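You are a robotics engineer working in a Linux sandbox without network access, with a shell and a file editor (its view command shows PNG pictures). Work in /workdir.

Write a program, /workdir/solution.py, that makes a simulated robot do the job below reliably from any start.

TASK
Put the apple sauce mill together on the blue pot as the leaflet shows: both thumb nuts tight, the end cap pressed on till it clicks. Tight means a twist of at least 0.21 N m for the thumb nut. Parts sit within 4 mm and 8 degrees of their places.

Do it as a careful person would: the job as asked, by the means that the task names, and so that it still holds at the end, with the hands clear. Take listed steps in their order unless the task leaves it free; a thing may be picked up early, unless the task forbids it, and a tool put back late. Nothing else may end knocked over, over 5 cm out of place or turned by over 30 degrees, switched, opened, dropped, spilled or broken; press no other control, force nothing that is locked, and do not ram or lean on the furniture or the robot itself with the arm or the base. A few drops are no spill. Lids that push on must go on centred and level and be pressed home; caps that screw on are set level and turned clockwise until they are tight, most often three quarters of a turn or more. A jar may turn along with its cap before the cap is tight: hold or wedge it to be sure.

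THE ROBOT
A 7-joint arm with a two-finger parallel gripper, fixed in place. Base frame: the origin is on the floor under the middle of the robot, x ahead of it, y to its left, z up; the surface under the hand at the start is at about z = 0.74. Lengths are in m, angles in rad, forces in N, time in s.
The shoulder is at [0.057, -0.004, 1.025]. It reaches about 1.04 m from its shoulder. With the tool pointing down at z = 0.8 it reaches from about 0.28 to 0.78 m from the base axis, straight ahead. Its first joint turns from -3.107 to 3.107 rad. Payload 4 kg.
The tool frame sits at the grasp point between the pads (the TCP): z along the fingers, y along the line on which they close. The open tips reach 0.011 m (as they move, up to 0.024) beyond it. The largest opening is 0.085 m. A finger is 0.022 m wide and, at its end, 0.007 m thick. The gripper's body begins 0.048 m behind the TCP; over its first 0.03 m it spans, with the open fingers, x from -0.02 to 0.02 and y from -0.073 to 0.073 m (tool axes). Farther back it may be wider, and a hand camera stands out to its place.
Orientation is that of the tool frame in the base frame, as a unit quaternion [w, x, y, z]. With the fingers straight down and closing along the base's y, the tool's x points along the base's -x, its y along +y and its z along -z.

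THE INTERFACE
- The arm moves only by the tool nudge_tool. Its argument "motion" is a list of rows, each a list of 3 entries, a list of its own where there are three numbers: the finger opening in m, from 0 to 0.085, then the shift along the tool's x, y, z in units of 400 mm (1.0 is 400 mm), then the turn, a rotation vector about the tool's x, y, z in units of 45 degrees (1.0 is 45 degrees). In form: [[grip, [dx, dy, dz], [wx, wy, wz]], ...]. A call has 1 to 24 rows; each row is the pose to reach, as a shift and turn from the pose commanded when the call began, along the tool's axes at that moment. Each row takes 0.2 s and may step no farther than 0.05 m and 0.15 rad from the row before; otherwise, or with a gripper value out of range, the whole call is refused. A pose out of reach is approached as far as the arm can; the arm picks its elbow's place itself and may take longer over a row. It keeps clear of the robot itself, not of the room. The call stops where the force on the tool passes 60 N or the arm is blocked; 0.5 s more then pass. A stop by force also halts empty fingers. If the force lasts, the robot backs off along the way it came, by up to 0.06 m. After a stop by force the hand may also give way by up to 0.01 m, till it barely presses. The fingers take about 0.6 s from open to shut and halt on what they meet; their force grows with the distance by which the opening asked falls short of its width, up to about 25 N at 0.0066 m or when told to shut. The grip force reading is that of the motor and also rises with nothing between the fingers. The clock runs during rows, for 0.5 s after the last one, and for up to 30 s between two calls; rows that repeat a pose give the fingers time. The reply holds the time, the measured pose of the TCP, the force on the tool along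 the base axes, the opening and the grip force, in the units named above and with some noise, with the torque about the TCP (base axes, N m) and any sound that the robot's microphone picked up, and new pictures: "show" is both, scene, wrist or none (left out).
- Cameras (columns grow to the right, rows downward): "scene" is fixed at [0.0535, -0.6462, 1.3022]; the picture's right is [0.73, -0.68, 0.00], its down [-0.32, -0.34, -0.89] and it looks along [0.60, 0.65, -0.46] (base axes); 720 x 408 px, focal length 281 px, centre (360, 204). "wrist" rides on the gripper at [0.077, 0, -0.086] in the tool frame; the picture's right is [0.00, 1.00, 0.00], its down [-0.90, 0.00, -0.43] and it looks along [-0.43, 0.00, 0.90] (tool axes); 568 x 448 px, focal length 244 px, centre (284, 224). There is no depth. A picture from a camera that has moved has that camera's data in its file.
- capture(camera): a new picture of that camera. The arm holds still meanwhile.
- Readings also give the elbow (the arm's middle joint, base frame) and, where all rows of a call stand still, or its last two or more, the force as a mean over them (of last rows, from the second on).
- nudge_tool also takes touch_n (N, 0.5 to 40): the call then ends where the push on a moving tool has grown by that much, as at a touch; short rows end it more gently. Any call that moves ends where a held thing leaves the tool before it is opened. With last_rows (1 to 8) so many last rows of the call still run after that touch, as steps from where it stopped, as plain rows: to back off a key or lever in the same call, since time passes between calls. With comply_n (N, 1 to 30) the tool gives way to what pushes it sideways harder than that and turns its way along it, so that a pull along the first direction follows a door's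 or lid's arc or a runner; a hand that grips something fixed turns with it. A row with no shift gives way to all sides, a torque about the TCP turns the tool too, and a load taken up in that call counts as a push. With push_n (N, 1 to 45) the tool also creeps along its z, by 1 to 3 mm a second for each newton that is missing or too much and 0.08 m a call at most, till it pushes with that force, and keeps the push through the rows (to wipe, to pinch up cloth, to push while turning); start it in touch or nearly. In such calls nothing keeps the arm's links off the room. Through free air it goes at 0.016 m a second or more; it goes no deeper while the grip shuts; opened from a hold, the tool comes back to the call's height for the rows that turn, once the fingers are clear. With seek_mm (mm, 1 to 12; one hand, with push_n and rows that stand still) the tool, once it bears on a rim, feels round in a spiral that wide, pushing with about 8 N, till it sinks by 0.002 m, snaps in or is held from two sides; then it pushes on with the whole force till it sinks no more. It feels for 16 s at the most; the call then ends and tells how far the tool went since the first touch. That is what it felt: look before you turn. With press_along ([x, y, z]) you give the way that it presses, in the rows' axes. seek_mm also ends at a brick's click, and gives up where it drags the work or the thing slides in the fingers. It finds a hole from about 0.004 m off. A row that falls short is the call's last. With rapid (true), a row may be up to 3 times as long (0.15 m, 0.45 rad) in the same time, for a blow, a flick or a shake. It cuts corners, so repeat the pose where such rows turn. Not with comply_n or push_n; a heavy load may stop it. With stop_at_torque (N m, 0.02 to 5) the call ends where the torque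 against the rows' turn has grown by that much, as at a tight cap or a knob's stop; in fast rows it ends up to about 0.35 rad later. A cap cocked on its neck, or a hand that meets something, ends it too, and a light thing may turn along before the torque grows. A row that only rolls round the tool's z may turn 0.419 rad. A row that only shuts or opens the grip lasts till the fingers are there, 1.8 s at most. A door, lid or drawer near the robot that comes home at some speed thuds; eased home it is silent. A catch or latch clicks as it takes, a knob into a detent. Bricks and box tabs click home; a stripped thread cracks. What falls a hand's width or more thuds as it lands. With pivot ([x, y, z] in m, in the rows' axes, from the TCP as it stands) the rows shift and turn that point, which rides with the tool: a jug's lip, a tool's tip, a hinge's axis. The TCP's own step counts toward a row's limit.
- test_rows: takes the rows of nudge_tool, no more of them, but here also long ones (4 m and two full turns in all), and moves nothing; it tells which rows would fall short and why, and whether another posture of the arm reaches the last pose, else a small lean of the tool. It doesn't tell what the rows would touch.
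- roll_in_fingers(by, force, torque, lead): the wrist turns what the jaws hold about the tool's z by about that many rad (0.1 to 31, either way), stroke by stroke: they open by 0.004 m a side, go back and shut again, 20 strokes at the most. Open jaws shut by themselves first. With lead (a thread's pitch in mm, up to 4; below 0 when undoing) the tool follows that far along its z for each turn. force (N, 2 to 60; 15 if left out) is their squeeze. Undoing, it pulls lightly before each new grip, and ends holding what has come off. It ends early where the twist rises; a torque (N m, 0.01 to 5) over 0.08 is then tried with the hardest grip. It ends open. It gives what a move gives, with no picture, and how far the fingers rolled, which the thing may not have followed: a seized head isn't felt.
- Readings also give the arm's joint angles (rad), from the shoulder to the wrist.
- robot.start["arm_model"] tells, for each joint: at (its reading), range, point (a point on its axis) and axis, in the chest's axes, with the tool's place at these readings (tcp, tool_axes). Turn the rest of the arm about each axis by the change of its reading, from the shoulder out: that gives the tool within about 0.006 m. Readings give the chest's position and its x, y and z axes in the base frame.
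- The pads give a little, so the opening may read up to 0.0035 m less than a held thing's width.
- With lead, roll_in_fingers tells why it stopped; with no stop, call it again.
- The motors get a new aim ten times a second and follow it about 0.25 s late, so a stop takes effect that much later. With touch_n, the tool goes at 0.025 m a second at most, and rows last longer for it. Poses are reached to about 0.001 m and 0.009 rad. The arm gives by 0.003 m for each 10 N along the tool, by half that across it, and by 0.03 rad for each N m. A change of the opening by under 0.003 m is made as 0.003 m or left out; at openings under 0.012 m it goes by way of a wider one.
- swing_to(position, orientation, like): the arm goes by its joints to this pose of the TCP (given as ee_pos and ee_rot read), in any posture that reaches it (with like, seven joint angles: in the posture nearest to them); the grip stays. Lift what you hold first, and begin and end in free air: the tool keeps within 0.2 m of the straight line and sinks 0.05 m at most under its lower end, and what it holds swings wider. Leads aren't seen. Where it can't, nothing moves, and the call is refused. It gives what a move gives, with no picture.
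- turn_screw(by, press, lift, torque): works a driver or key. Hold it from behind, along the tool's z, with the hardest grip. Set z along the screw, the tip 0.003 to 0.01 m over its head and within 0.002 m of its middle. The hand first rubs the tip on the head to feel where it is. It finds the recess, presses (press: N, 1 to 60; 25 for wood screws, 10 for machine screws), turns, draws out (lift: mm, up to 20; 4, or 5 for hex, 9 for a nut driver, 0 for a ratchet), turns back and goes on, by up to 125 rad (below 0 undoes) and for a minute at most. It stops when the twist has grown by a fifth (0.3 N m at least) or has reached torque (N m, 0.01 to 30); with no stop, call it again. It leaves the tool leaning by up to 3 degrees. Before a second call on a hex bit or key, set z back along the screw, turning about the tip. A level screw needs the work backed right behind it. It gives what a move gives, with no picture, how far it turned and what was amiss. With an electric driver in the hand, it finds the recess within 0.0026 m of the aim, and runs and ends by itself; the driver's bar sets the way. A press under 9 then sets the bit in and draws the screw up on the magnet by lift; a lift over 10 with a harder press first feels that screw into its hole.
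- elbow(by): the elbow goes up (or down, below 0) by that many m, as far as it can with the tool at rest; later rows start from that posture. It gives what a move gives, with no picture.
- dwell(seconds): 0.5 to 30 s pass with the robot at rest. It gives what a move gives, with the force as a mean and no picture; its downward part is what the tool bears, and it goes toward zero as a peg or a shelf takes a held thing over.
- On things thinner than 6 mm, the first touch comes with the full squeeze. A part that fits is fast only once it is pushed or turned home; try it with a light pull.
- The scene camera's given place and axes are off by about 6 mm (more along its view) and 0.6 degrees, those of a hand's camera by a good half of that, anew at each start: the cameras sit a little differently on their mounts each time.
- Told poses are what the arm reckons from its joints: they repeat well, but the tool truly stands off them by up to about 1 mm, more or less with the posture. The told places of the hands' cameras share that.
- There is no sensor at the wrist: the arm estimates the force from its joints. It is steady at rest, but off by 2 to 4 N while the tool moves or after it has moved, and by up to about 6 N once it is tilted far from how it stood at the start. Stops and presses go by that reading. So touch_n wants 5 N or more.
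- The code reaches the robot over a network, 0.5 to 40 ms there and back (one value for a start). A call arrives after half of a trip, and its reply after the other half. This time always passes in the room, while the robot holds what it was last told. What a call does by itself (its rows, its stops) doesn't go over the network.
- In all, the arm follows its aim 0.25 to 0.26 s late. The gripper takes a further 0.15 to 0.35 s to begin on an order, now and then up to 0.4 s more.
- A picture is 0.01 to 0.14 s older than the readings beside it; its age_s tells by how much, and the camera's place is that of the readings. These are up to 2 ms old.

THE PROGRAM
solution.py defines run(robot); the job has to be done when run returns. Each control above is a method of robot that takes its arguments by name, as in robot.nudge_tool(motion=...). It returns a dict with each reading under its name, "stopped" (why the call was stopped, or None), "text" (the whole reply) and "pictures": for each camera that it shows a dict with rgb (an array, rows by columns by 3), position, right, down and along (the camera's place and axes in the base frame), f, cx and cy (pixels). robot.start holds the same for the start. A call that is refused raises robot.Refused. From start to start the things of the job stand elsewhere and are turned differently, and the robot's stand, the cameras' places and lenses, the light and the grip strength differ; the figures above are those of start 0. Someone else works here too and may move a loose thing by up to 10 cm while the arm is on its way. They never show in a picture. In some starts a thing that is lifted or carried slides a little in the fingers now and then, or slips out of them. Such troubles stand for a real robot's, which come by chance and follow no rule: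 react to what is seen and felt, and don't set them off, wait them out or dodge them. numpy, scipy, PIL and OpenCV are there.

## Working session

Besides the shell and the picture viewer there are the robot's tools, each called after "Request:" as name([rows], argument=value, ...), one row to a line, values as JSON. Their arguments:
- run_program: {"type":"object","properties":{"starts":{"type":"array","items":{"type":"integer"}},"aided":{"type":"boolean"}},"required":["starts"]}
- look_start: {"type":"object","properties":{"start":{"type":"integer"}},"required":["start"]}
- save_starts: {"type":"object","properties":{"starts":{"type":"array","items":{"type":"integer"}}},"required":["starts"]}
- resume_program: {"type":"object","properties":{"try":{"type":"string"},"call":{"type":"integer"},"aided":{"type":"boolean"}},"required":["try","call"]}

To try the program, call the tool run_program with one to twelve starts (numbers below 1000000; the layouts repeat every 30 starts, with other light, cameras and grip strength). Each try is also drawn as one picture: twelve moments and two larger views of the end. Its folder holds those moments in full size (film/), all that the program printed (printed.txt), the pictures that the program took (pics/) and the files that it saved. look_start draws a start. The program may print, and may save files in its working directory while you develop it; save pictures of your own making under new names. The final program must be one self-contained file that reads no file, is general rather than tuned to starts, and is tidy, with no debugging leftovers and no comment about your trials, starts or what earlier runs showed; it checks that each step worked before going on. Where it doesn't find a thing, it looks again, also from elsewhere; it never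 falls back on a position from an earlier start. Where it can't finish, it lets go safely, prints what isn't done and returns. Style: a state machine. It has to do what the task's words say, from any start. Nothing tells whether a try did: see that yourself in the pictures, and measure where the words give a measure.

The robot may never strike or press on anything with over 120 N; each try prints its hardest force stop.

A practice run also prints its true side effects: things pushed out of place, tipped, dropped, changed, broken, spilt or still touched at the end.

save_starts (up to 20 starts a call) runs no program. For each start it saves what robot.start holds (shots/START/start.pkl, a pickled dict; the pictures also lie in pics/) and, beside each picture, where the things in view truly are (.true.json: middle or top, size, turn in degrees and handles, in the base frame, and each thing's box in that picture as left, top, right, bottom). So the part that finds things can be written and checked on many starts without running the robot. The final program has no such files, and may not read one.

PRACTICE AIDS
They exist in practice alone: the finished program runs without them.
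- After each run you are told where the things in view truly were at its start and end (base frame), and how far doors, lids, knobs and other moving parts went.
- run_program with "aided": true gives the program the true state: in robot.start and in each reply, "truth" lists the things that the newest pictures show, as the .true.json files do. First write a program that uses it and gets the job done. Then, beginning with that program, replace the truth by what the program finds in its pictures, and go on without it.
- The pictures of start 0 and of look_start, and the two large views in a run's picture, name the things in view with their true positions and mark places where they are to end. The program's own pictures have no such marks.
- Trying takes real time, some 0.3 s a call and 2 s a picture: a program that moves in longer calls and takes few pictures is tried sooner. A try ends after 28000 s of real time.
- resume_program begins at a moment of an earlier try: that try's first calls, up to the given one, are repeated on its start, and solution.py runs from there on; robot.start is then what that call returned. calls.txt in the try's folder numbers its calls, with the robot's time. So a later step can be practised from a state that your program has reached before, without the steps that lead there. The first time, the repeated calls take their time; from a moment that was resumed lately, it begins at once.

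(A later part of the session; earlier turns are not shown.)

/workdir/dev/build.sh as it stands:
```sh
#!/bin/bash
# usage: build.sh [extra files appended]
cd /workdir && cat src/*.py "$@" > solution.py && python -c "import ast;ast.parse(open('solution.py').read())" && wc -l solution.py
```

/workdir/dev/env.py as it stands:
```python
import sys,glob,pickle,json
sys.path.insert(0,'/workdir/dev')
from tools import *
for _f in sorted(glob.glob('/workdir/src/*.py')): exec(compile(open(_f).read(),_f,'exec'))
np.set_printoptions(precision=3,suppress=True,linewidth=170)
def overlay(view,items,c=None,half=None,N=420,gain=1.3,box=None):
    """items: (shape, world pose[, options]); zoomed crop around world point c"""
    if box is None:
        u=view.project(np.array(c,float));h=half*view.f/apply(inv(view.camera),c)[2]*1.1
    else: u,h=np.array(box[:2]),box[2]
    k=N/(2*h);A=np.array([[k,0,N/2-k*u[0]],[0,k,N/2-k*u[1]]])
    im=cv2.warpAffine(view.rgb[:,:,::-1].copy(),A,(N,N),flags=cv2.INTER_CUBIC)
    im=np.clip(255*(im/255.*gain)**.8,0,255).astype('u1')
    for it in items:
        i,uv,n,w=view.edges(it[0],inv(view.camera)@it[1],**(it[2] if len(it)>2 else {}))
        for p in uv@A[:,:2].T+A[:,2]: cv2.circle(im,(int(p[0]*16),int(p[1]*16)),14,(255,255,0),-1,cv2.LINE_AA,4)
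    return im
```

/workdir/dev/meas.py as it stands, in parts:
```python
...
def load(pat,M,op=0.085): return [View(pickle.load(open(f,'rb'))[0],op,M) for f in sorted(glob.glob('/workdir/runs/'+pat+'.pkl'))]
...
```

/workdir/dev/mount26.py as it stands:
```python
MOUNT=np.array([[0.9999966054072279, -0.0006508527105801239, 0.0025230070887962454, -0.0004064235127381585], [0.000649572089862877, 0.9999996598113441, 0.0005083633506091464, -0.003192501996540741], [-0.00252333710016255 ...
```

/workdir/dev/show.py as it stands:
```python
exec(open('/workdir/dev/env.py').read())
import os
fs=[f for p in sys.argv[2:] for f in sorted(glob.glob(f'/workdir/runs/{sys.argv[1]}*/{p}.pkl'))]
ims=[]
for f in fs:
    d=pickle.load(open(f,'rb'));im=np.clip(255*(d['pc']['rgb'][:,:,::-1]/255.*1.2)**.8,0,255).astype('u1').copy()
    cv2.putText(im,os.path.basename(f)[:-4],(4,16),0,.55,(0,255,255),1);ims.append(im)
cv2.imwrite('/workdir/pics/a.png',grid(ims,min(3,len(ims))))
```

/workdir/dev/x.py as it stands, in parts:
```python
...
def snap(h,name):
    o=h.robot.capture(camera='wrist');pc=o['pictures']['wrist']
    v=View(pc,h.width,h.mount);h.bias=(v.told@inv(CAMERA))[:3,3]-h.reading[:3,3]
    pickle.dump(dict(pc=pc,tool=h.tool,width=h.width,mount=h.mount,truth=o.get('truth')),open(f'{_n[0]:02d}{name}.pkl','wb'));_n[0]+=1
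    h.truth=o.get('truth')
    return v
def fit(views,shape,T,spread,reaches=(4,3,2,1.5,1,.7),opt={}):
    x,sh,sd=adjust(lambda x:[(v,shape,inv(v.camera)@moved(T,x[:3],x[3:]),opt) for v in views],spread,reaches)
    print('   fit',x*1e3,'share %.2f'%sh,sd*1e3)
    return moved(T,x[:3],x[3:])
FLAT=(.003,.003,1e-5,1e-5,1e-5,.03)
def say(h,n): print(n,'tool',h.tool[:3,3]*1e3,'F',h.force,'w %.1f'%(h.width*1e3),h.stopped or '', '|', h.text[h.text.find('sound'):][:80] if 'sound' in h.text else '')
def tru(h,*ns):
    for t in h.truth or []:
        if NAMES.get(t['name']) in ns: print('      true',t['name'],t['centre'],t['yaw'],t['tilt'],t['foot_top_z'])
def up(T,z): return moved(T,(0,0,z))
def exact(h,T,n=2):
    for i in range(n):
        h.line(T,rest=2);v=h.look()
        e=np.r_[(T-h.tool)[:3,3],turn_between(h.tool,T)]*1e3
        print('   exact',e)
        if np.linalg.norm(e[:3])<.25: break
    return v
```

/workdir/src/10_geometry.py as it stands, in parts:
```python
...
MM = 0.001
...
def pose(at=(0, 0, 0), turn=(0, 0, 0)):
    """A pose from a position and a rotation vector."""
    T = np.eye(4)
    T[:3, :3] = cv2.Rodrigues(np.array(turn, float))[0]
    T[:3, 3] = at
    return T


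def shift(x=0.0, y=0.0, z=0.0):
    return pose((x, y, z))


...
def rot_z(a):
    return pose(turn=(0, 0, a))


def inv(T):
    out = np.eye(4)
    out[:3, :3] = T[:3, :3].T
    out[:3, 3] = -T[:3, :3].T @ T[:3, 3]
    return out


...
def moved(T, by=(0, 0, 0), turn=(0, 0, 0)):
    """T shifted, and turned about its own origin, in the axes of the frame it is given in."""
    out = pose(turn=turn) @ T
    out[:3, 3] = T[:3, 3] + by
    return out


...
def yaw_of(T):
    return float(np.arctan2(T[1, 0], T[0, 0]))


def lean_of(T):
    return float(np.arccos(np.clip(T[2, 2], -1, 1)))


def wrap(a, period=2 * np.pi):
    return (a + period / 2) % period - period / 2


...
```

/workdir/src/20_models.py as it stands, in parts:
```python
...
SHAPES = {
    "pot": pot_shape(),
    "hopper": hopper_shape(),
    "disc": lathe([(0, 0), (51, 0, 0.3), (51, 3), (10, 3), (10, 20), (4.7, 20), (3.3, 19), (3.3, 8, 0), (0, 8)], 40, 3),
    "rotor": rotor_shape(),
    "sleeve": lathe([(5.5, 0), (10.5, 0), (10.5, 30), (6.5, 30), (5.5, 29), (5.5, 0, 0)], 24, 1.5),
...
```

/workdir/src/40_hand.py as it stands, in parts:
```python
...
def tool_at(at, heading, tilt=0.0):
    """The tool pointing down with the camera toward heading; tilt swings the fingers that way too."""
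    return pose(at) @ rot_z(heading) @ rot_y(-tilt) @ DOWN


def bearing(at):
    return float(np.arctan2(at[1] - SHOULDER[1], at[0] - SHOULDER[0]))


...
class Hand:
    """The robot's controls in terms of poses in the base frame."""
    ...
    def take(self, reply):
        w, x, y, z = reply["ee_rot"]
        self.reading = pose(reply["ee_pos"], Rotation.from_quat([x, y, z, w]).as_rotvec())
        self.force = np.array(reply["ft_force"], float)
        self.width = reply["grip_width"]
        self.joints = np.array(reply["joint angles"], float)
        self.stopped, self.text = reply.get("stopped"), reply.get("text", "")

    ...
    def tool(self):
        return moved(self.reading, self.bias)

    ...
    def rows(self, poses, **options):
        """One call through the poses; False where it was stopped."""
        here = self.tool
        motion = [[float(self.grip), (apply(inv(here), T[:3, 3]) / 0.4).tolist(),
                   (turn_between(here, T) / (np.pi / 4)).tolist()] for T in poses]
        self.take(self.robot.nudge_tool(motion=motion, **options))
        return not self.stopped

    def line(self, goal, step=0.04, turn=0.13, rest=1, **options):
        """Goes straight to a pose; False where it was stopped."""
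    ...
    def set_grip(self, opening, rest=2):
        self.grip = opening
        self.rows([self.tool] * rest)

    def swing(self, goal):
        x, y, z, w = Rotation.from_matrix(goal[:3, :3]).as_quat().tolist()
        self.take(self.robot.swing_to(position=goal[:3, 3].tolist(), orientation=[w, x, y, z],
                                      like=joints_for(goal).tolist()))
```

```bash
cd /workdir && cat >> dev/x.py <<'EOF'
def go(h,T):
    h.swing(T)
    if h.stopped: print('swing stopped',h.stopped)
def inhand(h,v,name,G,spread=(.001,.001,.001,.02,.02,.02)):
    H=fit([v],SHAPES[name],h.tool@inv(G),spread);print('   lean %.2f'%np.degrees(lean_of(H)));return inv(H)@h.tool
def study(h,name,T,z=.13):
    c=T[:3,3];vs=[];az=bearing(c)
    h.line(moved(h.tool,(0,0,max(0,.95-h.tool[2,3]))));h.grip=.085
    for d in(.9,-.9):
        A=tool_at([c[0],c[1],c[2]+z],az+d)
        if not vs: go(h,tool_at([c[0],c[1],.96],az+d))
        h.line(A,rest=2);vs.append(snap(h,name))
    return fit(vs,SHAPES[name],T,FLAT)
def pick(h,name,T,G,opening):
    h.grip=opening
    exact(h,T@G@shift(z=-.05));h.line(T@G,step=.015,rest=2);v=snap(h,name+'at')
    h.set_grip(0,4);say(h,'shut');v=snap(h,name+'shut');tru(h,name)
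    h.line(up(h.tool,.03),step=.015,rest=3);v=snap(h,name+'lift');tru(h,name)
    return inhand(h,v,name,G)
def put(h,name,goal,G,entry,opening,high=.98,release=True):
    h.line(moved(h.tool,(0,0,high-h.tool[2,3])));A=goal@G;go(h,moved(A,(0,0,high-A[2,3])));say(h,'over')
    h.line(up(A,entry+.01),rest=2);v=snap(h,name+'hover');G=inhand(h,v,name,G);A=goal@G
    exact(h,up(A,entry+.003),3);snap(h,name+'near');tru(h,name)
    h.line(up(A,-.004),step=.003,touch_n=6);say(h,'down');print('left',(h.tool-A)[:3,3]*1e3);snap(h,name+'down');tru(h,name)
    if release:
        h.set_grip(opening,3);h.line(h.tool@shift(z=-.06),step=.02);snap(h,name+'free');tru(h,name)
    return G
def grasp(T,z,heading): return inv(T)@tool_at(T[:3,3]+[0,0,z],heading)
def best_of(T,z,period,off=0):
    az=bearing(T[:3,3]);return grasp(T,z,az+wrap(yaw_of(T)+off-az,period))
def nearest(goal,G,period):
    return goal@rot_z(wrap(bearing(goal[:3,3])-yaw_of(goal@G))-wrap(bearing(goal[:3,3])-yaw_of(goal@G),period))
def P(x,y,a=0): return pose((x,y,.74),(0,0,np.radians(a)))
EOF
cat > dev/ex5.py <<'EOF'
def run(robot):
    h=Hand.__new__(Hand);h.robot=robot;h.mount=MOUNT;h.bias=np.zeros(3);h.grip=.02
    h.take(robot.dwell(seconds=.5))
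    pot=P(.64998,.05046,-89.06)
    h.line(up(h.tool,.05))
    go(h,tool_at([.6,.05,.98],0))
    hop=study(h,'hopper',up(pot,.059),.16)
    c=pose(hop[:3,3],(0,0,yaw_of(hop)));c[2,3]=.74
    T=study(h,'disc',P(.432,-.068));G=pick(h,'disc',T,best_of(T,.029,1e-3),.04)
    put(h,'disc',nearest(up(c,.0615),G,1e-3),G,.008,.035)
    T=study(h,'rotor',P(.403,-.199,-93),.16);G=pick(h,'rotor',T,best_of(T,.069,np.pi/2),.03)
    put(h,'rotor',nearest(up(c,.066),G,np.pi),G,.016,.025,high=1.0)
    R=study(h,'rotor',up(c,.066),.16)
EOF
dev/build.sh dev/x.py dev/mount26.py dev/ex5.py
```

```text
573 solution.py
```

Request:
resume_program(try="011_start26", call=41, aided=true)

```text
start 26: the program ran to its end; ended at 152 s after 79 calls; force stops 0; side effects: none; picture: runs/012_start26/film.png
truly, at the start (base frame, m): mill pot middle [0.651, 0.051, 0.813], turned -89.0 degrees; mill hopper middle [0.631, 0.361, 0.773], turned -103.0 degrees; sieve disc middle [0.432, -0.068, 0.75], turned 155.0 degrees; mill rotor middle [0.403, -0.199, 0.787], turned -93.0 degrees; spacer sleeve middle [0.465, 0.167, 0.755], turned -129.0 degrees; bridge bar middle [0.357, 0.128, 0.745], turned 57.0 degrees; mill crank middle [0.547, -0.221, 0.761], turned 18.0 degrees; thumb nut middle [0.358, 0.269, 0.749], turned 83.0 degrees; thumb nut middle [0.457, 0.439, 0.749], turned -20.0 degrees
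truly, at the end (base frame, m): mill pot middle [0.651, 0.051, 0.813], turned -89.0 degrees; mill hopper middle [0.65, 0.052, 0.832], turned -89.0 degrees; sieve disc middle [0.65, 0.052, 0.812], turned 171.0 degrees; mill rotor middle [0.65, 0.052, 0.854], turned -89.0 degrees; spacer sleeve middle [0.465, 0.167, 0.755], turned -129.0 degrees; bridge bar middle [0.357, 0.128, 0.745], turned 57.0 degrees; mill crank middle [0.547, -0.221, 0.761], turned 18.0 degrees; thumb nut middle [0.358, 0.269, 0.749], turned 83.0 degrees; thumb nut middle [0.457, 0.439, 0.749], turned -20.0 degrees; apple sauce mill leaflet middle [0.893, 0.086, 0.873], turned -89.0 degrees; rotor rest middle [0.665, -0.155, 0.756], turned -90.0 degrees; topping spoon middle [0.725, -0.34, 0.809], turned -90.0 degrees
1.34] share 0.60 [ 0.08  0.08  0.01  0.01  0.01 20.78]
   exact [-0.5   0.08  0.36  2.17  1.81 -4.54]
   exact [ 0.18 -0.45  0.04 -2.54 -5.79  3.43]
shut tool [430.11 -68.88 769.36] F [ 0.4  0.  -0.8] w 20.8  | 
      true sieve disc [0.432, -0.068, 0.75] 156.0 0 [0.74, 0.76]
      true sieve disc [0.432, -0.069, 0.78] 156.0 0 [0.77, 0.79]
   fit [-0.22 -0.03 -1.7  -1.12 -0.57  2.19] share 0.74 [ 0.07  0.06  0.1   3.14  2.68 13.32]
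   lean 0.19
over tool [649.02  51.12 979.95] F [ 0.5  1.6 -2.1] w 20.8  | 
   fit [ 0.05 -0.09  0.22  2.46  0.94  2.06] share 0.74 [ 0.06  0.06  0.1   3.12  2.7  12.83]
   lean 0.14
   exact [0.1  0.59 0.42 2.47 0.12 0.69]
   exact [-0.22 -0.82 -0.46  2.47  0.12  0.69]
   exact [-0.35  0.17  0.57 -5.7   3.78  0.69]
      true sieve disc [0.651, 0.052, 0.823] 171.0 0 [0.813, 0.834]
down tool [649.3   51.83 831.11] F [-0.6  0.4 -0.1] w 20.8 stopped in row 6: the force on the tool changed by as much as was asked; the commanded pose now lies on the row's line, as far along as the tool got | 
left [ 0.35  0.13 -0.87]
      true sieve disc [0.651, 0.052, 0.812] 171.0 0 [0.802, 0.822]
      true sieve disc [0.651, 0.052, 0.812] 171.0 0 [0.802, 0.822]
   fit [-1.01 -0.33  0.   -0.    0.   -5.19] share 0.63 [0.07 0.07 0.01 0.01 0.01 3.15]
   exact [-0.37 -0.37 -0.27 -2.06 -1.94  1.56]
   exact [-0.39 -0.41 -0.35 -2.06 -1.94  1.56]
shut tool [ 401.83 -200.03  808.29] F [ 0.3  1.9 -0.3] w 10.0  | 
      true mill rotor [0.403, -0.199, 0.788] -93.0 0 [0.74, 0.835]
      true mill rotor [0.403, -0.2, 0.818] -93.0 0 [0.77, 0.865]
   fit [ 0.2   0.02 -0.06  0.75  0.97 -7.79] share 0.58 [0.15 0.07 0.2  1.44 3.31 3.59]
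   lean 0.44
over tool [648.53  51.1  999.31] F [-0.1  1.7 -0.8] w 10.0  | 
   fit [ 0.01 -0.13  0.53 -2.51  9.35 10.09] share 0.62 [0.14 0.07 0.2  1.44 2.88 2.51]
   lean 0.68
   exact [-0.47  0.16 -0.16 -2.3  -1.63 -3.04]
   exact [-0.44  0.06  0.01 -2.3  -1.63 -3.04]
   exact [ 0.95 -0.09  0.23  9.68  0.45 -2.98]
      true mill rotor [0.649, 0.052, 0.873] -89.0 1 [0.824, 0.921]
down tool [648.12  50.95 875.19] F [-0.1  1.2 -0.7] w 10.0 stopped in row 9: the force on the tool changed by as much as was asked; the commanded pose now lies on the row's line, as far along as the tool got | 
left [ 0.25 -0.51  0.67]
      true mill rotor [0.65, 0.052, 0.855] -89.0 1 [0.807, 0.903]
      true mill rotor [0.65, 0.052, 0.854] -89.0 0 [0.807, 0.902]
   fit [ 0.51 -0.34  0.    0.   -0.   -3.76] share 0.62 [0.09 0.07 0.01 0.01 0.01 4.15]
```

```bash
cd /workdir; head -22 runs/012*/printed.txt; tail -1 runs/012*/calls.txt; ls runs/012*/
```

```text
   fit [-1.18  1.02 -0.    0.   -0.   -1.03] share 0.52 [0.04 0.04 0.01 0.01 0.01 0.68]
   fit [-1.46 -0.72 -0.   -0.   -0.    1.34] share 0.60 [ 0.08  0.08  0.01  0.01  0.01 20.78]
   exact [-0.5   0.08  0.36  2.17  1.81 -4.54]
   exact [ 0.18 -0.45  0.04 -2.54 -5.79  3.43]
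shut tool [430.11 -68.88 769.36] F [ 0.4  0.  -0.8] w 20.8  | 
      true sieve disc [0.432, -0.068, 0.75] 156.0 0 [0.74, 0.76]
      true sieve disc [0.432, -0.069, 0.78] 156.0 0 [0.77, 0.79]
   fit [-0.22 -0.03 -1.7  -1.12 -0.57  2.19] share 0.74 [ 0.07  0.06  0.1   3.14  2.68 13.32]
   lean 0.19
over tool [649.02  51.12 979.95] F [ 0.5  1.6 -2.1] w 20.8  | 
   fit [ 0.05 -0.09  0.22  2.46  0.94  2.06] share 0.74 [ 0.06  0.06  0.1   3.12  2.7  12.83]
   lean 0.14
   exact [0.1  0.59 0.42 2.47 0.12 0.69]
   exact [-0.22 -0.82 -0.46  2.47  0.12  0.69]
   exact [-0.35  0.17  0.57 -5.7   3.78  0.69]
      true sieve disc [0.651, 0.052, 0.823] 171.0 0 [0.813, 0.834]
down tool [649.3   51.83 831.11] F [-0.6  0.4 -0.1] w 20.8 stopped in row 6: the force on the tool changed by as much as was asked; the commanded pose now lies on the row's line, as far along as the tool got | 
left [ 0.35  0.13 -0.87]
      true sieve disc [0.651, 0.052, 0.812] 171.0 0 [0.802, 0.822]
      true sieve disc [0.651, 0.052, 0.812] 171.0 0 [0.802, 0.822]
   fit [-1.01 -0.33  0.   -0.    0.   -5.19] share 0.63 [0.07 0.07 0.01 0.01 0.01 3.15]
   exact [-0.37 -0.37 -0.27 -2.06 -1.94  1.56]
120 152.3 s capture
00hopper.pkl
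01hopper.pkl
02disc.pkl
03disc.pkl
04discat.pkl
05discshut.pkl
06disclift.pkl
07dischover.pkl
08discnear.pkl
09discdown.pkl
10discfree.pkl
11rotor.pkl
12rotor.pkl
13rotorat.pkl
14rotorshut.pkl
15rotorlift.pkl
16rotorhover.pkl
17rotornear.pkl
18rotordown.pkl
19rotorfree.pkl
20rotor.pkl
21rotor.pkl
calls.txt
film
film.png
pics
printed.txt
solution.py
```

```bash
cd /workdir && cat > dev/ex6.py <<'EOF'
def run(robot):
    h=Hand.__new__(Hand);h.robot=robot;h.mount=MOUNT;h.bias=np.zeros(3);h.grip=.085
    h.take(robot.dwell(seconds=.5))
    pot=P(.64998,.05046,-89.06);c=P(.6492,.0513,-89.1)
    T=study(h,'sleeve',P(.465,.167));G=pick(h,'sleeve',T,best_of(T,.034,1e-3),.04)
    put(h,'sleeve',nearest(up(c,.094),G,1e-3),G,.068,.035,high=.99)
    T=study(h,'bar',P(.357,.128,57));G=pick(h,'bar',T,best_of(T,.0255,np.pi),.045)
    put(h,'bar',nearest(up(c,.125),G,np.pi),G,.037,.035,high=.99)
    B=study(h,'bar',up(c,.125),.13)
    T=study(h,'nut',P(.358,.269));G=pick(h,'nut',T,best_of(T,.028,1e-3),.045)
    s=pot@shift(.104)
    put(h,'nut',nearest(up(s,.135),G,1e-3),G,.012,.035,high=.97,release=False)
    print(h.text)
EOF
dev/build.sh dev/x.py dev/mount26.py dev/ex6.py
```

```text
573 solution.py
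```

Request:
resume_program(try="012_start26", call=120, aided=true)

```text
start 26: the program ran to its end; ended at 268 s after 97 calls; force stops 0; side effects: mill nut0 is still touched; picture: runs/013_start26/film.png
truly, at the start (base frame, m): mill pot middle [0.651, 0.051, 0.813], turned -89.0 degrees; mill hopper middle [0.631, 0.361, 0.773], turned -103.0 degrees; sieve disc middle [0.432, -0.068, 0.75], turned 155.0 degrees; mill rotor middle [0.403, -0.199, 0.787], turned -93.0 degrees; spacer sleeve middle [0.465, 0.167, 0.755], turned -129.0 degrees; bridge bar middle [0.357, 0.128, 0.745], turned 57.0 degrees; mill crank middle [0.547, -0.221, 0.761], turned 18.0 degrees; thumb nut middle [0.358, 0.269, 0.749], turned 83.0 degrees; thumb nut middle [0.457, 0.439, 0.749], turned -20.0 degrees
truly, at the end (base frame, m): mill pot middle [0.651, 0.051, 0.813], turned -89.0 degrees; mill hopper middle [0.65, 0.052, 0.832], turned -89.0 degrees; sieve disc middle [0.65, 0.052, 0.812], turned 171.0 degrees; mill rotor middle [0.65, 0.052, 0.854], turned -89.0 degrees; spacer sleeve middle [0.651, 0.052, 0.849], turned -141.0 degrees; bridge bar middle [0.651, 0.052, 0.87], turned 91.0 degrees; mill crank middle [0.547, -0.221, 0.761], turned 18.0 degrees; thumb nut middle [0.653, -0.053, 0.89], turned 36.0 degrees; thumb nut middle [0.457, 0.439, 0.749], turned -20.0 degrees; end cap middle [0.699, -0.287, 0.748], turned -41.0 degrees; rotor rest middle [0.665, -0.155, 0.756], turned -90.0 degrees; apple sauce mill leaflet middle [0.893, 0.086, 0.873], turned -89.0 degrees; topping spoon middle [0.725, -0.34, 0.809], turned -90.0 degrees; topping spoon middle [0.725, -0.39, 0.809], turned -90.0 degrees; topping spoon middle [0.725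, -0.44, 0.809], turned -90.0 degrees; spoon block middle [0.725, -0.445, 0.755], turned -90.0 degrees
 -0.34 -0.09] share 0.81 [ 0.16  0.08  0.17  3.51 17.81  0.51]
   lean 0.40
   exact [-0.16 -0.03 -0.22 -5.41 -2.54 -6.49]
   exact [-0.25 -0.33  0.34  1.59  4.6   2.01]
   exact [ 0.47  0.1   0.31 -2.57 -5.34  2.  ]
      true bridge bar [0.649, 0.052, 0.911] 91.0 0 [0.905, 0.917]
down tool [649.78  51.48 889.71] F [ 0.8 -0.9  3. ] w 24.1  | 
left [ 0.72 -0.5  -1.31]
      true bridge bar [0.651, 0.052, 0.87] 91.0 0 [0.865, 0.875]
      true bridge bar [0.651, 0.052, 0.87] 91.0 0 [0.865, 0.875]
   fit [ 0.74 -0.82 -0.   -0.    0.    0.52] share 0.69 [0.04 0.11 0.01 0.01 0.01 0.55]
   fit [-1.2  -0.49 -0.    0.   -0.   -1.37] share 0.67 [ 0.11  0.1   0.01  0.01  0.01 29.1 ]
   exact [ 0.42 -0.99  0.12  2.16 -5.6  -1.  ]
   exact [-0.5  -0.22 -0.24  1.15  2.59 -1.  ]
shut tool [356.48 268.2  768.27] F [0.7 1.9 0.1] w 27.2  | 
      true thumb nut [0.358, 0.269, 0.749] 83.0 0 [0.74, 0.758]
      true thumb nut [0.457, 0.439, 0.749] -20.0 0 [0.74, 0.758]
      true thumb nut [0.358, 0.269, 0.778] 83.0 0 [0.769, 0.788]
      true thumb nut [0.457, 0.439, 0.749] -20.0 0 [0.74, 0.758]
   fit [ 0.08 -0.06 -0.88  2.77  0.38  0.09] share 0.55 [ 0.4   0.38  0.5  14.17 13.8  19.94]
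   lean 0.43
over tool [651.68 -53.3  970.27] F [-1.1  1.7 -0.3] w 27.2  | 
   fit [-0.21  0.04 -0.22 -0.    2.83  0.13] share 0.55 [ 0.49  0.28  0.51 15.51 13.14 19.94]
   lean 0.52
   exact [-0.06  0.03 -0.07  1.67 -4.93  2.6 ]
      true thumb nut [0.654, -0.053, 0.9] 36.0 0 [0.891, 0.909]
      true thumb nut [0.457, 0.439, 0.749] -20.0 0 [0.74, 0.758]
down tool [651.52 -54.03 908.77] F [-0.4  1.6  0.7] w 27.2 stopped in row 7: the force on the tool changed by as much as was asked; the commanded pose now lies on the row's line, as far along as the tool got | 
left [-0.34 -0.63  4.67]
      true thumb nut [0.653, -0.053, 0.89] 36.0 0 [0.881, 0.899]
      true thumb nut [0.457, 0.439, 0.749] -20.0 0 [0.74, 0.758]
clock: 267.6
ee_pos: [0.652, -0.0533, 0.909]
ee_rot: [0.002, 0.999, -0.044, 0.003]
ft_force: [-0.4, 1.6, 0.7]
wrist_torque: [-0.28, -0.06, 0.0]
grip_width: 0.0272
grasp_force: 31.0
joint angles: [-0.091, 0.782, 0.0, 1.129, 0.003, 1.225, 0.002]
elbow: [0.355, -0.032, 1.323]
joints allow a turn about the tool's z of: [3.491, -3.491]
chest position: [0.0, -0.0002, 1.0247]
chest axes: [[1.0, 0.0, 0.0], [0.0, 1.0, 0.0], [0.0, 0.0, 1.0]]
stopped in row 7: the force on the tool changed by as much as was asked; the commanded pose now lies on the row's line, as far along as the tool got
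```

```bash
cd /workdir; head -42 runs/013*/printed.txt | cut -c1-130; tail -1 runs/013*/calls.txt; python dev/show.py 013 '*sleevenear' '*sleevefree' '*barnear' '*barfree' '*nutnear' '*nutdown'
```

```text
   fit [-0.89 -0.43 -0.    0.    0.    0.39] share 0.70 [ 0.1   0.1   0.01  0.01  0.01 28.78]
   exact [ 0.11 -0.99  0.16  3.54  2.74 -2.88]
   exact [-0.44  0.17 -0.03  3.54  2.74  5.36]
shut tool [463.69 166.86 774.65] F [0.8 0.9 0.9] w 21.6  | 
      true spacer sleeve [0.465, 0.168, 0.755] -128.0 0 [0.74, 0.77]
      true spacer sleeve [0.465, 0.167, 0.785] -128.0 0 [0.77, 0.8]
   fit [-0.39 -0.3  -1.53 -0.42 -2.62 -0.42] share 0.72 [ 0.25  0.2   0.32  6.91  5.55 19.53]
   lean 0.31
over tool [649.2   50.89 990.25] F [-1.2  0.9 -0.9] w 21.6  | 
   fit [-0.01 -0.19 -0.13 -7.83 -3.21 -0.9 ] share 0.68 [ 0.31  0.19  0.33  7.36  5.75 19.56]
   lean 0.81
   exact [ 0.26 -0.42  0.22 -0.88  2.79  1.79]
   exact [-0.44  0.28  0.33 -0.88  2.79  1.79]
   exact [ 0.29 -0.57 -0.13 -0.63 -3.24 -6.18]
      true spacer sleeve [0.651, 0.053, 0.921] -146.0 0 [0.906, 0.937]
down tool [649.68  51.02 868.69] F [0.  0.8 4.9] w 21.2  | 
left [-0.19 -0.33 -0.97]
      true spacer sleeve [0.651, 0.052, 0.849] -142.0 0 [0.834, 0.864]
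      true spacer sleeve [0.651, 0.052, 0.849] -142.0 0 [0.834, 0.864]
   fit [-0.81 -0.72 -0.   -0.    0.   -0.77] share 0.87 [0.06 0.08 0.01 0.01 0.01 0.52]
   exact [-0.59 -0.64  0.31 -4.47 -0.15 -4.16]
   exact [ 0.23 -0.17 -0.84  5.27  2.86  4.78]
shut tool [356.18 127.77 765.18] F [-0.6  1.4 -0.6] w 24.1  | 
      true bridge bar [0.357, 0.128, 0.745] 57.0 0 [0.74, 0.75]
      true bridge bar [0.357, 0.127, 0.775] 57.0 0 [0.77, 0.78]
   fit [-0.32 -0.68 -0.39 -4.15  2.93 -2.  ] share 0.89 [ 0.14  0.11  0.17 10.46 15.32  0.49]
   lean 0.20
over tool [648.48  52.   989.76] F [-0.5  1.5 -0.6] w 24.1  | 
   fit [ 0.04 -0.02 -0.13  1.92 -0.34 -0.09] share 0.81 [ 0.16  0.08  0.17  3.51 17.81  0.51]
   lean 0.40
   exact [-0.16 -0.03 -0.22 -5.41 -2.54 -6.49]
   exact [-0.25 -0.33  0.34  1.59  4.6   2.01]
   exact [ 0.47  0.1   0.31 -2.57 -5.34  2.  ]
      true bridge bar [0.649, 0.052, 0.911] 91.0 0 [0.905, 0.917]
down tool [649.78  51.48 889.71] F [ 0.8 -0.9  3. ] w 24.1  | 
left [ 0.72 -0.5  -1.31]
      true bridge bar [0.651, 0.052, 0.87] 91.0 0 [0.865, 0.875]
      true bridge bar [0.651, 0.052, 0.87] 91.0 0 [0.865, 0.875]
   fit [ 0.74 -0.82 -0.   -0.    0.    0.52] share 0.69 [0.04 0.11 0.01 0.01 0.01 0.55]
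   fit [-1.2  -0.49 -0.    0.   -0.   -1.37] share 0.67 [ 0.11  0.1   0.01  0.01  0.01 29.1 ]
   exact [ 0.42 -0.99  0.12  2.16 -5.6  -1.  ]
   exact [-0.5  -0.22 -0.24  1.15  2.59 -1.  ]
217 267.7 s capture
```

View /workdir/pics/a.png

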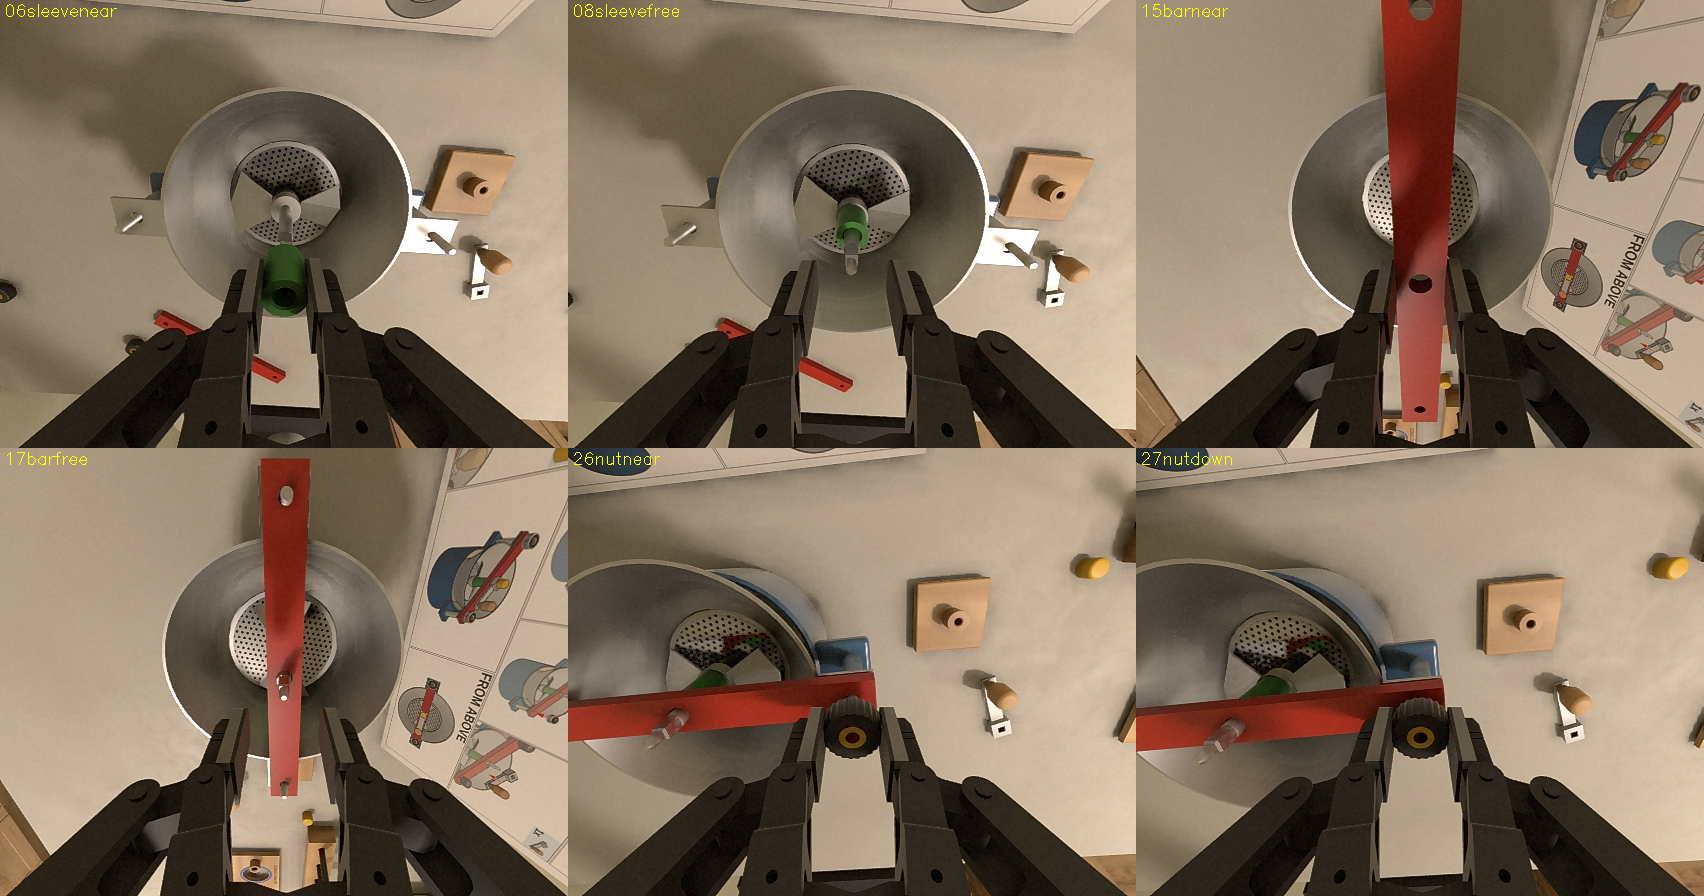

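```bash
cd /workdir && cat > dev/ex7.py <<'EOF'
def brief(h): print('  ',' / '.join(l for l in h.text.split('\n') if not l.startswith(('chest','elbow','joint','ee_rot'))))
def run(robot):
    h=Hand.__new__(Hand);h.robot=robot;h.mount=MOUNT;h.bias=np.zeros(3);h.grip=0
    h.take(robot.dwell(seconds=.5))
    for i in range(4):
        h.take(robot.roll_in_fingers(by=6.28,force=15,torque=0.3,lead=1.0));brief(h)
        snap(h,'roll');print([ (t['centre'],t['yaw'],t['tilt']) for t in h.truth if t['name']=='thumb nut' and t['centre'][2]>.8])
EOF
dev/build.sh dev/x.py dev/mount26.py dev/ex7.py
```

```text
567 solution.py
```

Request:
resume_program(try="013_start26", call=217, aided=true)

```text
start 26: the program ran to its end; ended at 385 s after 9 calls; force stops 0; side effects: none; picture: runs/014_start26/film.png
truly, at the start (base frame, m): mill pot middle [0.651, 0.051, 0.813], turned -89.0 degrees; mill hopper middle [0.631, 0.361, 0.773], turned -103.0 degrees; sieve disc middle [0.432, -0.068, 0.75], turned 155.0 degrees; mill rotor middle [0.403, -0.199, 0.787], turned -93.0 degrees; spacer sleeve middle [0.465, 0.167, 0.755], turned -129.0 degrees; bridge bar middle [0.357, 0.128, 0.745], turned 57.0 degrees; mill crank middle [0.547, -0.221, 0.761], turned 18.0 degrees; thumb nut middle [0.358, 0.269, 0.749], turned 83.0 degrees; thumb nut middle [0.457, 0.439, 0.749], turned -20.0 degrees
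truly, at the end (base frame, m): mill pot middle [0.651, 0.051, 0.813], turned -89.0 degrees; mill hopper middle [0.65, 0.052, 0.832], turned -89.0 degrees; sieve disc middle [0.65, 0.052, 0.812], turned 171.0 degrees; mill rotor middle [0.65, 0.052, 0.854], turned -89.0 degrees; spacer sleeve middle [0.65, 0.052, 0.849], turned -142.0 degrees; bridge bar middle [0.65, 0.052, 0.87], turned 91.0 degrees; mill crank middle [0.547, -0.221, 0.761], turned 18.0 degrees; thumb nut middle [0.741, -0.086, 0.749], turned -99.0 degrees; thumb nut middle [0.457, 0.439, 0.749], turned -20.0 degrees; end cap middle [0.699, -0.287, 0.748], turned -41.0 degrees; rotor rest middle [0.665, -0.155, 0.756], turned -90.0 degrees; apple sauce mill leaflet middle [0.893, 0.086, 0.873], turned -89.0 degrees; topping spoon middle [0.725, -0.34, 0.809], turned -90.0 degrees; topping spoon middle [0.725, -0.39, 0.809], turned -90.0 degrees; topping spoon middle [0.725, -0.44, 0.809], turned -90.0 degrees; spoon block middle [0.725, -0.445, 0.755], turned -90.0 degrees
   clock: 288.4 / ee_pos: [0.653, -0.05, 0.9242] / ft_force: [-0.3, 1.8, 0.5] / mean force: [-0.26, 1.78, 0.61] / wrist_torque: [-0.25, -0.02, 0.03] / grip_width: 0.0412 / grasp_force: 0.0 / fingers rolled: 6.283 / strokes: 3
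[([0.655, -0.05, 0.906], 38.0, 0)]
   clock: 320.6 / ee_pos: [0.6535, -0.0497, 0.924] / ft_force: [-0.3, 2.2, -0.4] / mean force: [-0.09, 2.17, -0.3] / wrist_torque: [-0.24, -0.01, 0.04] / grip_width: 0.0412 / grasp_force: 0.1 / fingers rolled: 6.283 / strokes: 3
[([0.655, -0.05, 0.906], 39.0, 0)]
   clock: 352.6 / ee_pos: [0.6513, -0.0493, 0.924] / ft_force: [-0.2, 1.2, 0.7] / mean force: [-0.24, 1.17, 0.78] / wrist_torque: [-0.12, 0.0, 0.04] / grip_width: 0.0412 / grasp_force: 0.1 / fingers rolled: 6.283 / strokes: 3
[([0.654, -0.05, 0.906], 39.0, 0)]
   clock: 385.3 / ee_pos: [0.6507, -0.0491, 0.9215] / ft_force: [-0.6, 1.2, -0.9] / mean force: [-0.6, 1.19, -0.93] / wrist_torque: [-0.21, -0.06, -0.03] / grip_width: 0.0 / grasp_force: 18.0 / heard: thud / fingers rolled: 3.142 / strokes: 2 / stopped: the grip shut on nothing
[]
```

```bash
cd /workdir; tail -12 runs/014*/calls.txt
```

```text
215 264.0 s capture
216 265.1 s nudge_tool
217 265.1 s capture
218 266.2 s dwell
219 288.4 s roll_in_fingers
220 288.4 s capture
221 320.6 s roll_in_fingers
222 320.7 s capture
223 352.6 s roll_in_fingers
224 352.6 s capture
225 385.3 s roll_in_fingers
226 385.3 s capture
```

```bash
cd /workdir && python dev/show.py 014 '*roll'; python - <<'EOF'
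import pickle,glob
for f in sorted(glob.glob('/workdir/runs/014*/*.pkl')):
    d=pickle.load(open(f,'rb'));print([t for t in d['truth'] if t['name']=='thumb nut'][0],d['tool'][:3,3])
EOF
ls runs/014*/film runs/014*/pics | head -40; diff <(head -217 runs/013*/calls.txt|cut -d' ' -f4) <(head -217 runs/014*/calls.txt| cut -d' ' -f4) | head; paste runs/013*/calls.txt runs/014*/calls.txt | sed -n '1~12p'
```

```text
{'name': 'thumb nut', 'centre': [0.655, -0.05, 0.906], 'size': [0.028, 0.028, 0.018], 'yaw': 38.0, 'tilt': 0, 'foot_top_z': [0.897, 0.915]} [ 0.65172459 -0.05051364  0.92412826]
{'name': 'thumb nut', 'centre': [0.655, -0.05, 0.906], 'size': [0.028, 0.028, 0.018], 'yaw': 39.0, 'tilt': 0, 'foot_top_z': [0.897, 0.915]} [ 0.65222645 -0.0502134   0.92391069]
{'name': 'thumb nut', 'centre': [0.654, -0.05, 0.906], 'size': [0.028, 0.028, 0.018], 'yaw': 39.0, 'tilt': 0, 'foot_top_z': [0.897, 0.915]} [ 0.64990479 -0.04954122  0.92400629]
{'name': 'thumb nut', 'centre': [0.741, -0.086, 0.749], 'size': [0.028, 0.028, 0.018], 'yaw': -99.0, 'tilt': 180, 'foot_top_z': [0.74, 0.758]} [ 0.65033604 -0.04967231  0.92170951]
runs/014_start26/film:
00_152s.png
01_161s.png
02_179s.png
03_189s.png
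04_202s.png
05_214s.png
06_242s.png
07_256s.png
08_288s.png
09_321s.png
10_385s.png
11_385s.png

runs/014_start26/pics:
253_wrist.json
253_wrist.png
257_wrist.json
257_wrist.png
260_wrist.json
260_wrist.png
263_wrist.json
263_wrist.png
266_wrist.json
266_wrist.png
1 7.3 s swing_to	1 7.3 s swing_to
13 25.4 s nudge_tool	13 25.4 s nudge_tool
25 39.9 s capture	25 39.9 s capture
37 53.9 s nudge_tool	37 53.9 s nudge_tool
49 72.8 s nudge_tool	49 72.8 s nudge_tool
61 89.9 s nudge_tool	61 89.9 s nudge_tool
73 102.0 s nudge_tool	73 102.0 s nudge_tool
85 114.5 s nudge_tool	85 114.5 s nudge_tool
97 128.1 s nudge_tool	97 128.1 s nudge_tool
109 137.6 s capture	109 137.6 s capture
121 153.3 s dwell	121 153.3 s dwell
133 170.2 s capture	133 170.2 s capture
145 181.7 s capture	145 181.7 s capture
157 198.0 s nudge_tool	157 198.0 s nudge_tool
169 211.8 s nudge_tool	169 211.8 s nudge_tool
181 221.8 s capture	181 221.8 s capture
193 238.7 s nudge_tool	193 236.8 s nudge_tool
205 256.5 s nudge_tool	205 254.6 s nudge_tool
217 267.7 s capture	217 265.1 s capture
```

View /workdir/pics/a.png

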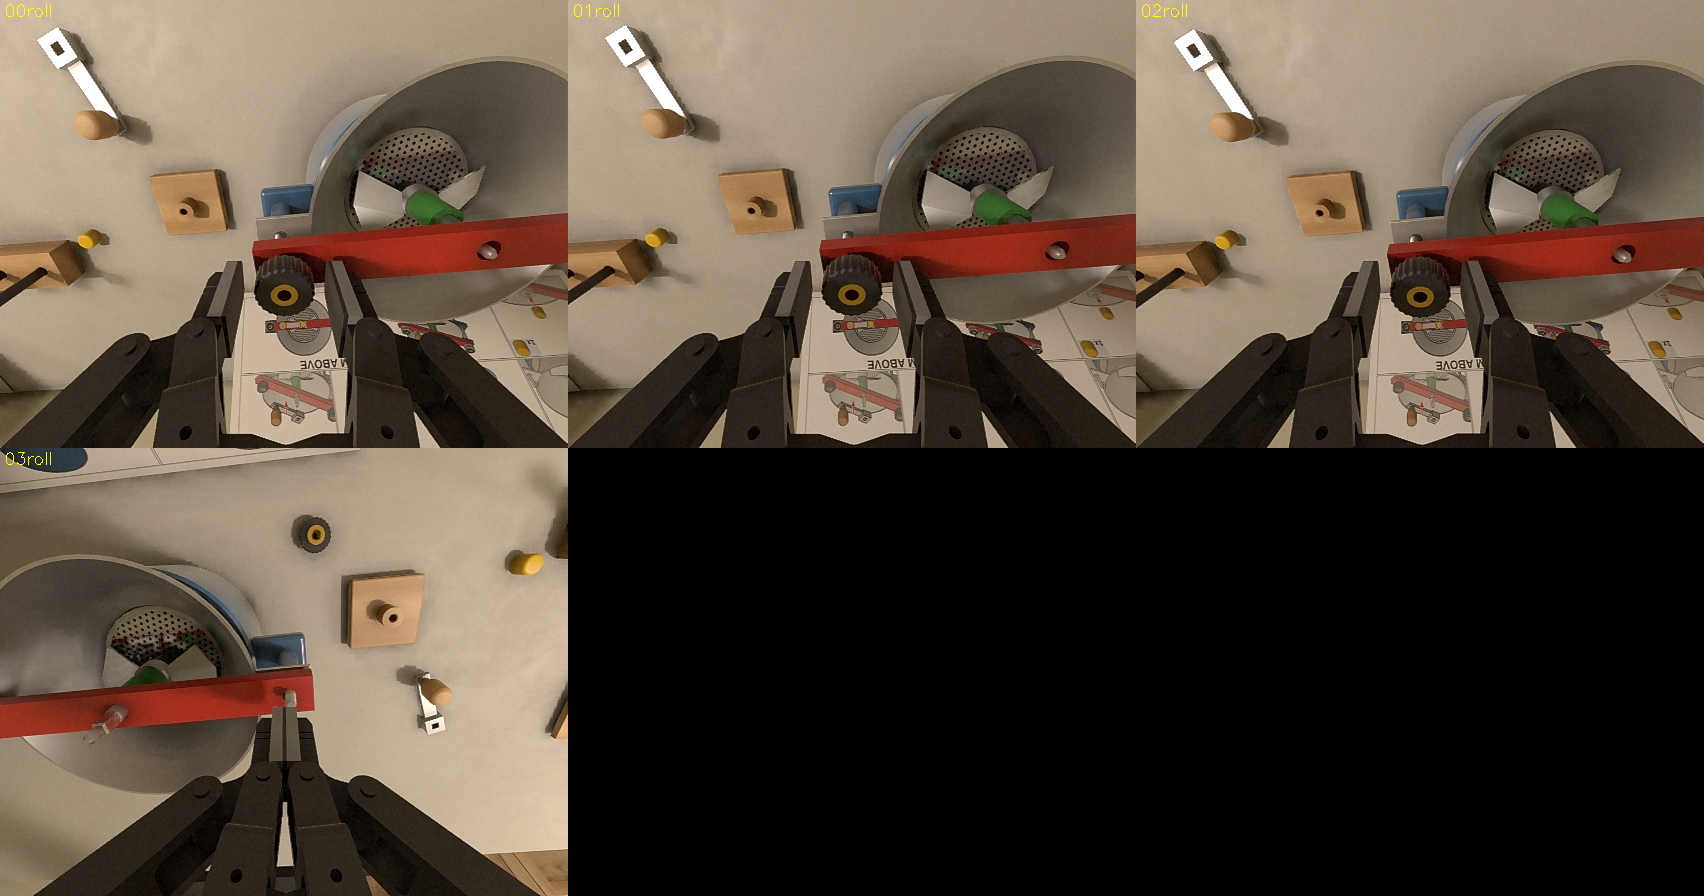

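```bash
cd /workdir && cat >> dev/x.py <<'EOF'
def brief(h): print('  ',' / '.join(l for l in h.text.split('\n') if not l.startswith(('chest','elbow','joint','ee_rot'))))
def hover(h,name,goal,G,entry,high):
    h.line(moved(h.tool,(0,0,high-h.tool[2,3])));A=goal@G;go(h,moved(A,(0,0,high-A[2,3])))
    h.line(up(A,entry+.01),rest=2);v=snap(h,name+'hover');G=inhand(h,v,name,G);return G
def probe(h,goal,G,entry,offs,depth=.005):
    for o in offs:
        A=goal@pose((o[0]*MM,o[1]*MM,0),(0,0,np.radians(o[2]) if len(o)>2 else 0))@G
        h.line(up(A,entry+.004),rest=2);h.line(up(A,entry+.003),rest=1)
        e0=goal@inv(h.tool@inv(G));e=inv(goal)@h.tool@inv(G)
        h.line(up(A,entry-depth),step=.004,touch_n=6,rest=0);f=inv(goal)@h.tool@inv(G)
        print(o,'from',e[:2,3]*1e3,'%.2f'%np.degrees(yaw_of(e)),'to',f[:2,3]*1e3,'%.2f'%np.degrees(yaw_of(f)),'z %.1f'%(f[2,3]*1e3),'STOP' if h.stopped else 'in',h.force)
        h.line(up(h.tool,goal[2,3]+entry+.004-(h.tool@inv(G))[2,3]),step=.01,rest=0)
def seek(h,**k):
    h.rows([h.tool]*3,push_n=k.pop('n',10),seek_mm=k.pop('mm',3),**k);brief(h)
EOF
cat > dev/ex6.py <<'EOF'
def nuts(h): print([ (t['centre'],t['yaw'],t['tilt']) for t in h.truth if t['name']=='thumb nut' and t['centre'][2]>.8])
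def run(robot):
    h=Hand.__new__(Hand);h.robot=robot;h.mount=MOUNT;h.bias=np.zeros(3);h.grip=.085
    h.take(robot.dwell(seconds=.5))
    pot=P(.64998,.05046,-89.06);c=P(.6495,.051,-89.1)
    T=study(h,'sleeve',P(.465,.167));G=pick(h,'sleeve',T,best_of(T,.034,1e-3),.04)
    put(h,'sleeve',nearest(up(c,.094),G,1e-3),G,.068,.035,high=.99)
    T=study(h,'bar',P(.357,.128,57));G=pick(h,'bar',T,best_of(T,.0255,np.pi),.045)
    goal=nearest(up(c,.125),G,np.pi);G=hover(h,'bar',goal,G,.037,.99)
    exact(h,up(goal@G,.04));h.line(up(goal@G,.026),step=.004,touch_n=6);say(h,'bar');G=inhand(h,snap(h,'bar'),'bar',G)
    probe(h,goal,G,.022,[(0,0),(1,0),(-1,0),(0,1),(0,-1),(0,0,.5),(0,0,-.5),(2,0),(0,2)])
    G=inhand(h,snap(h,'bar'),'bar',G)
    h.line(up(goal@shift(.0015,.001)@G,.026),rest=2);h.line(up(h.tool,-.008),step=.004,touch_n=6);say(h,'bar on')
    seek(h);print((inv(goal)@h.tool@inv(G))[:3,3]*1e3);snap(h,'barseek');tru(h,'bar')
    h.line(moved(h.tool,(0,0,(goal@G)[2,3]-.003-h.tool[2,3])),step=.004,touch_n=6);say(h,'bar down')
    h.set_grip(.035,3);h.line(h.tool@shift(z=-.06),step=.02);snap(h,'barfree');tru(h,'bar')
    T=study(h,'nut',P(.358,.269));G=pick(h,'nut',T,best_of(T,.028,1e-3),.045)
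    goal=nearest(up(pot@shift(.104),.135),G,1e-3);G=hover(h,'nut',goal,G,.012,.97)
    probe(h,goal,G,.012,[(0,0),(1,0),(-1,0),(0,1),(0,-1),(2,0),(0,2)],.004)
    exact(h,up(goal@G,.015));h.line(up(goal@G,0),step=.003,touch_n=6);say(h,'nut');snap(h,'nut');nuts(h)
    h.rows([h.tool@rot_z(-.4*i) for i in range(1,7)]);brief(h);snap(h,'back');nuts(h)
    for k in range(2):
        h.rows([h.tool@rot_z(.4*i) for i in range(1,7)],push_n=3,stop_at_torque=.15);brief(h);snap(h,'turn');nuts(h)
    for i in range(2):
        h.take(robot.roll_in_fingers(by=6.28,force=15,torque=0.3,lead=1.0));brief(h)
        snap(h,'roll');nuts(h)
EOF
dev/build.sh dev/x.py dev/mount26.py dev/ex6.py
```

```text
600 solution.py
```

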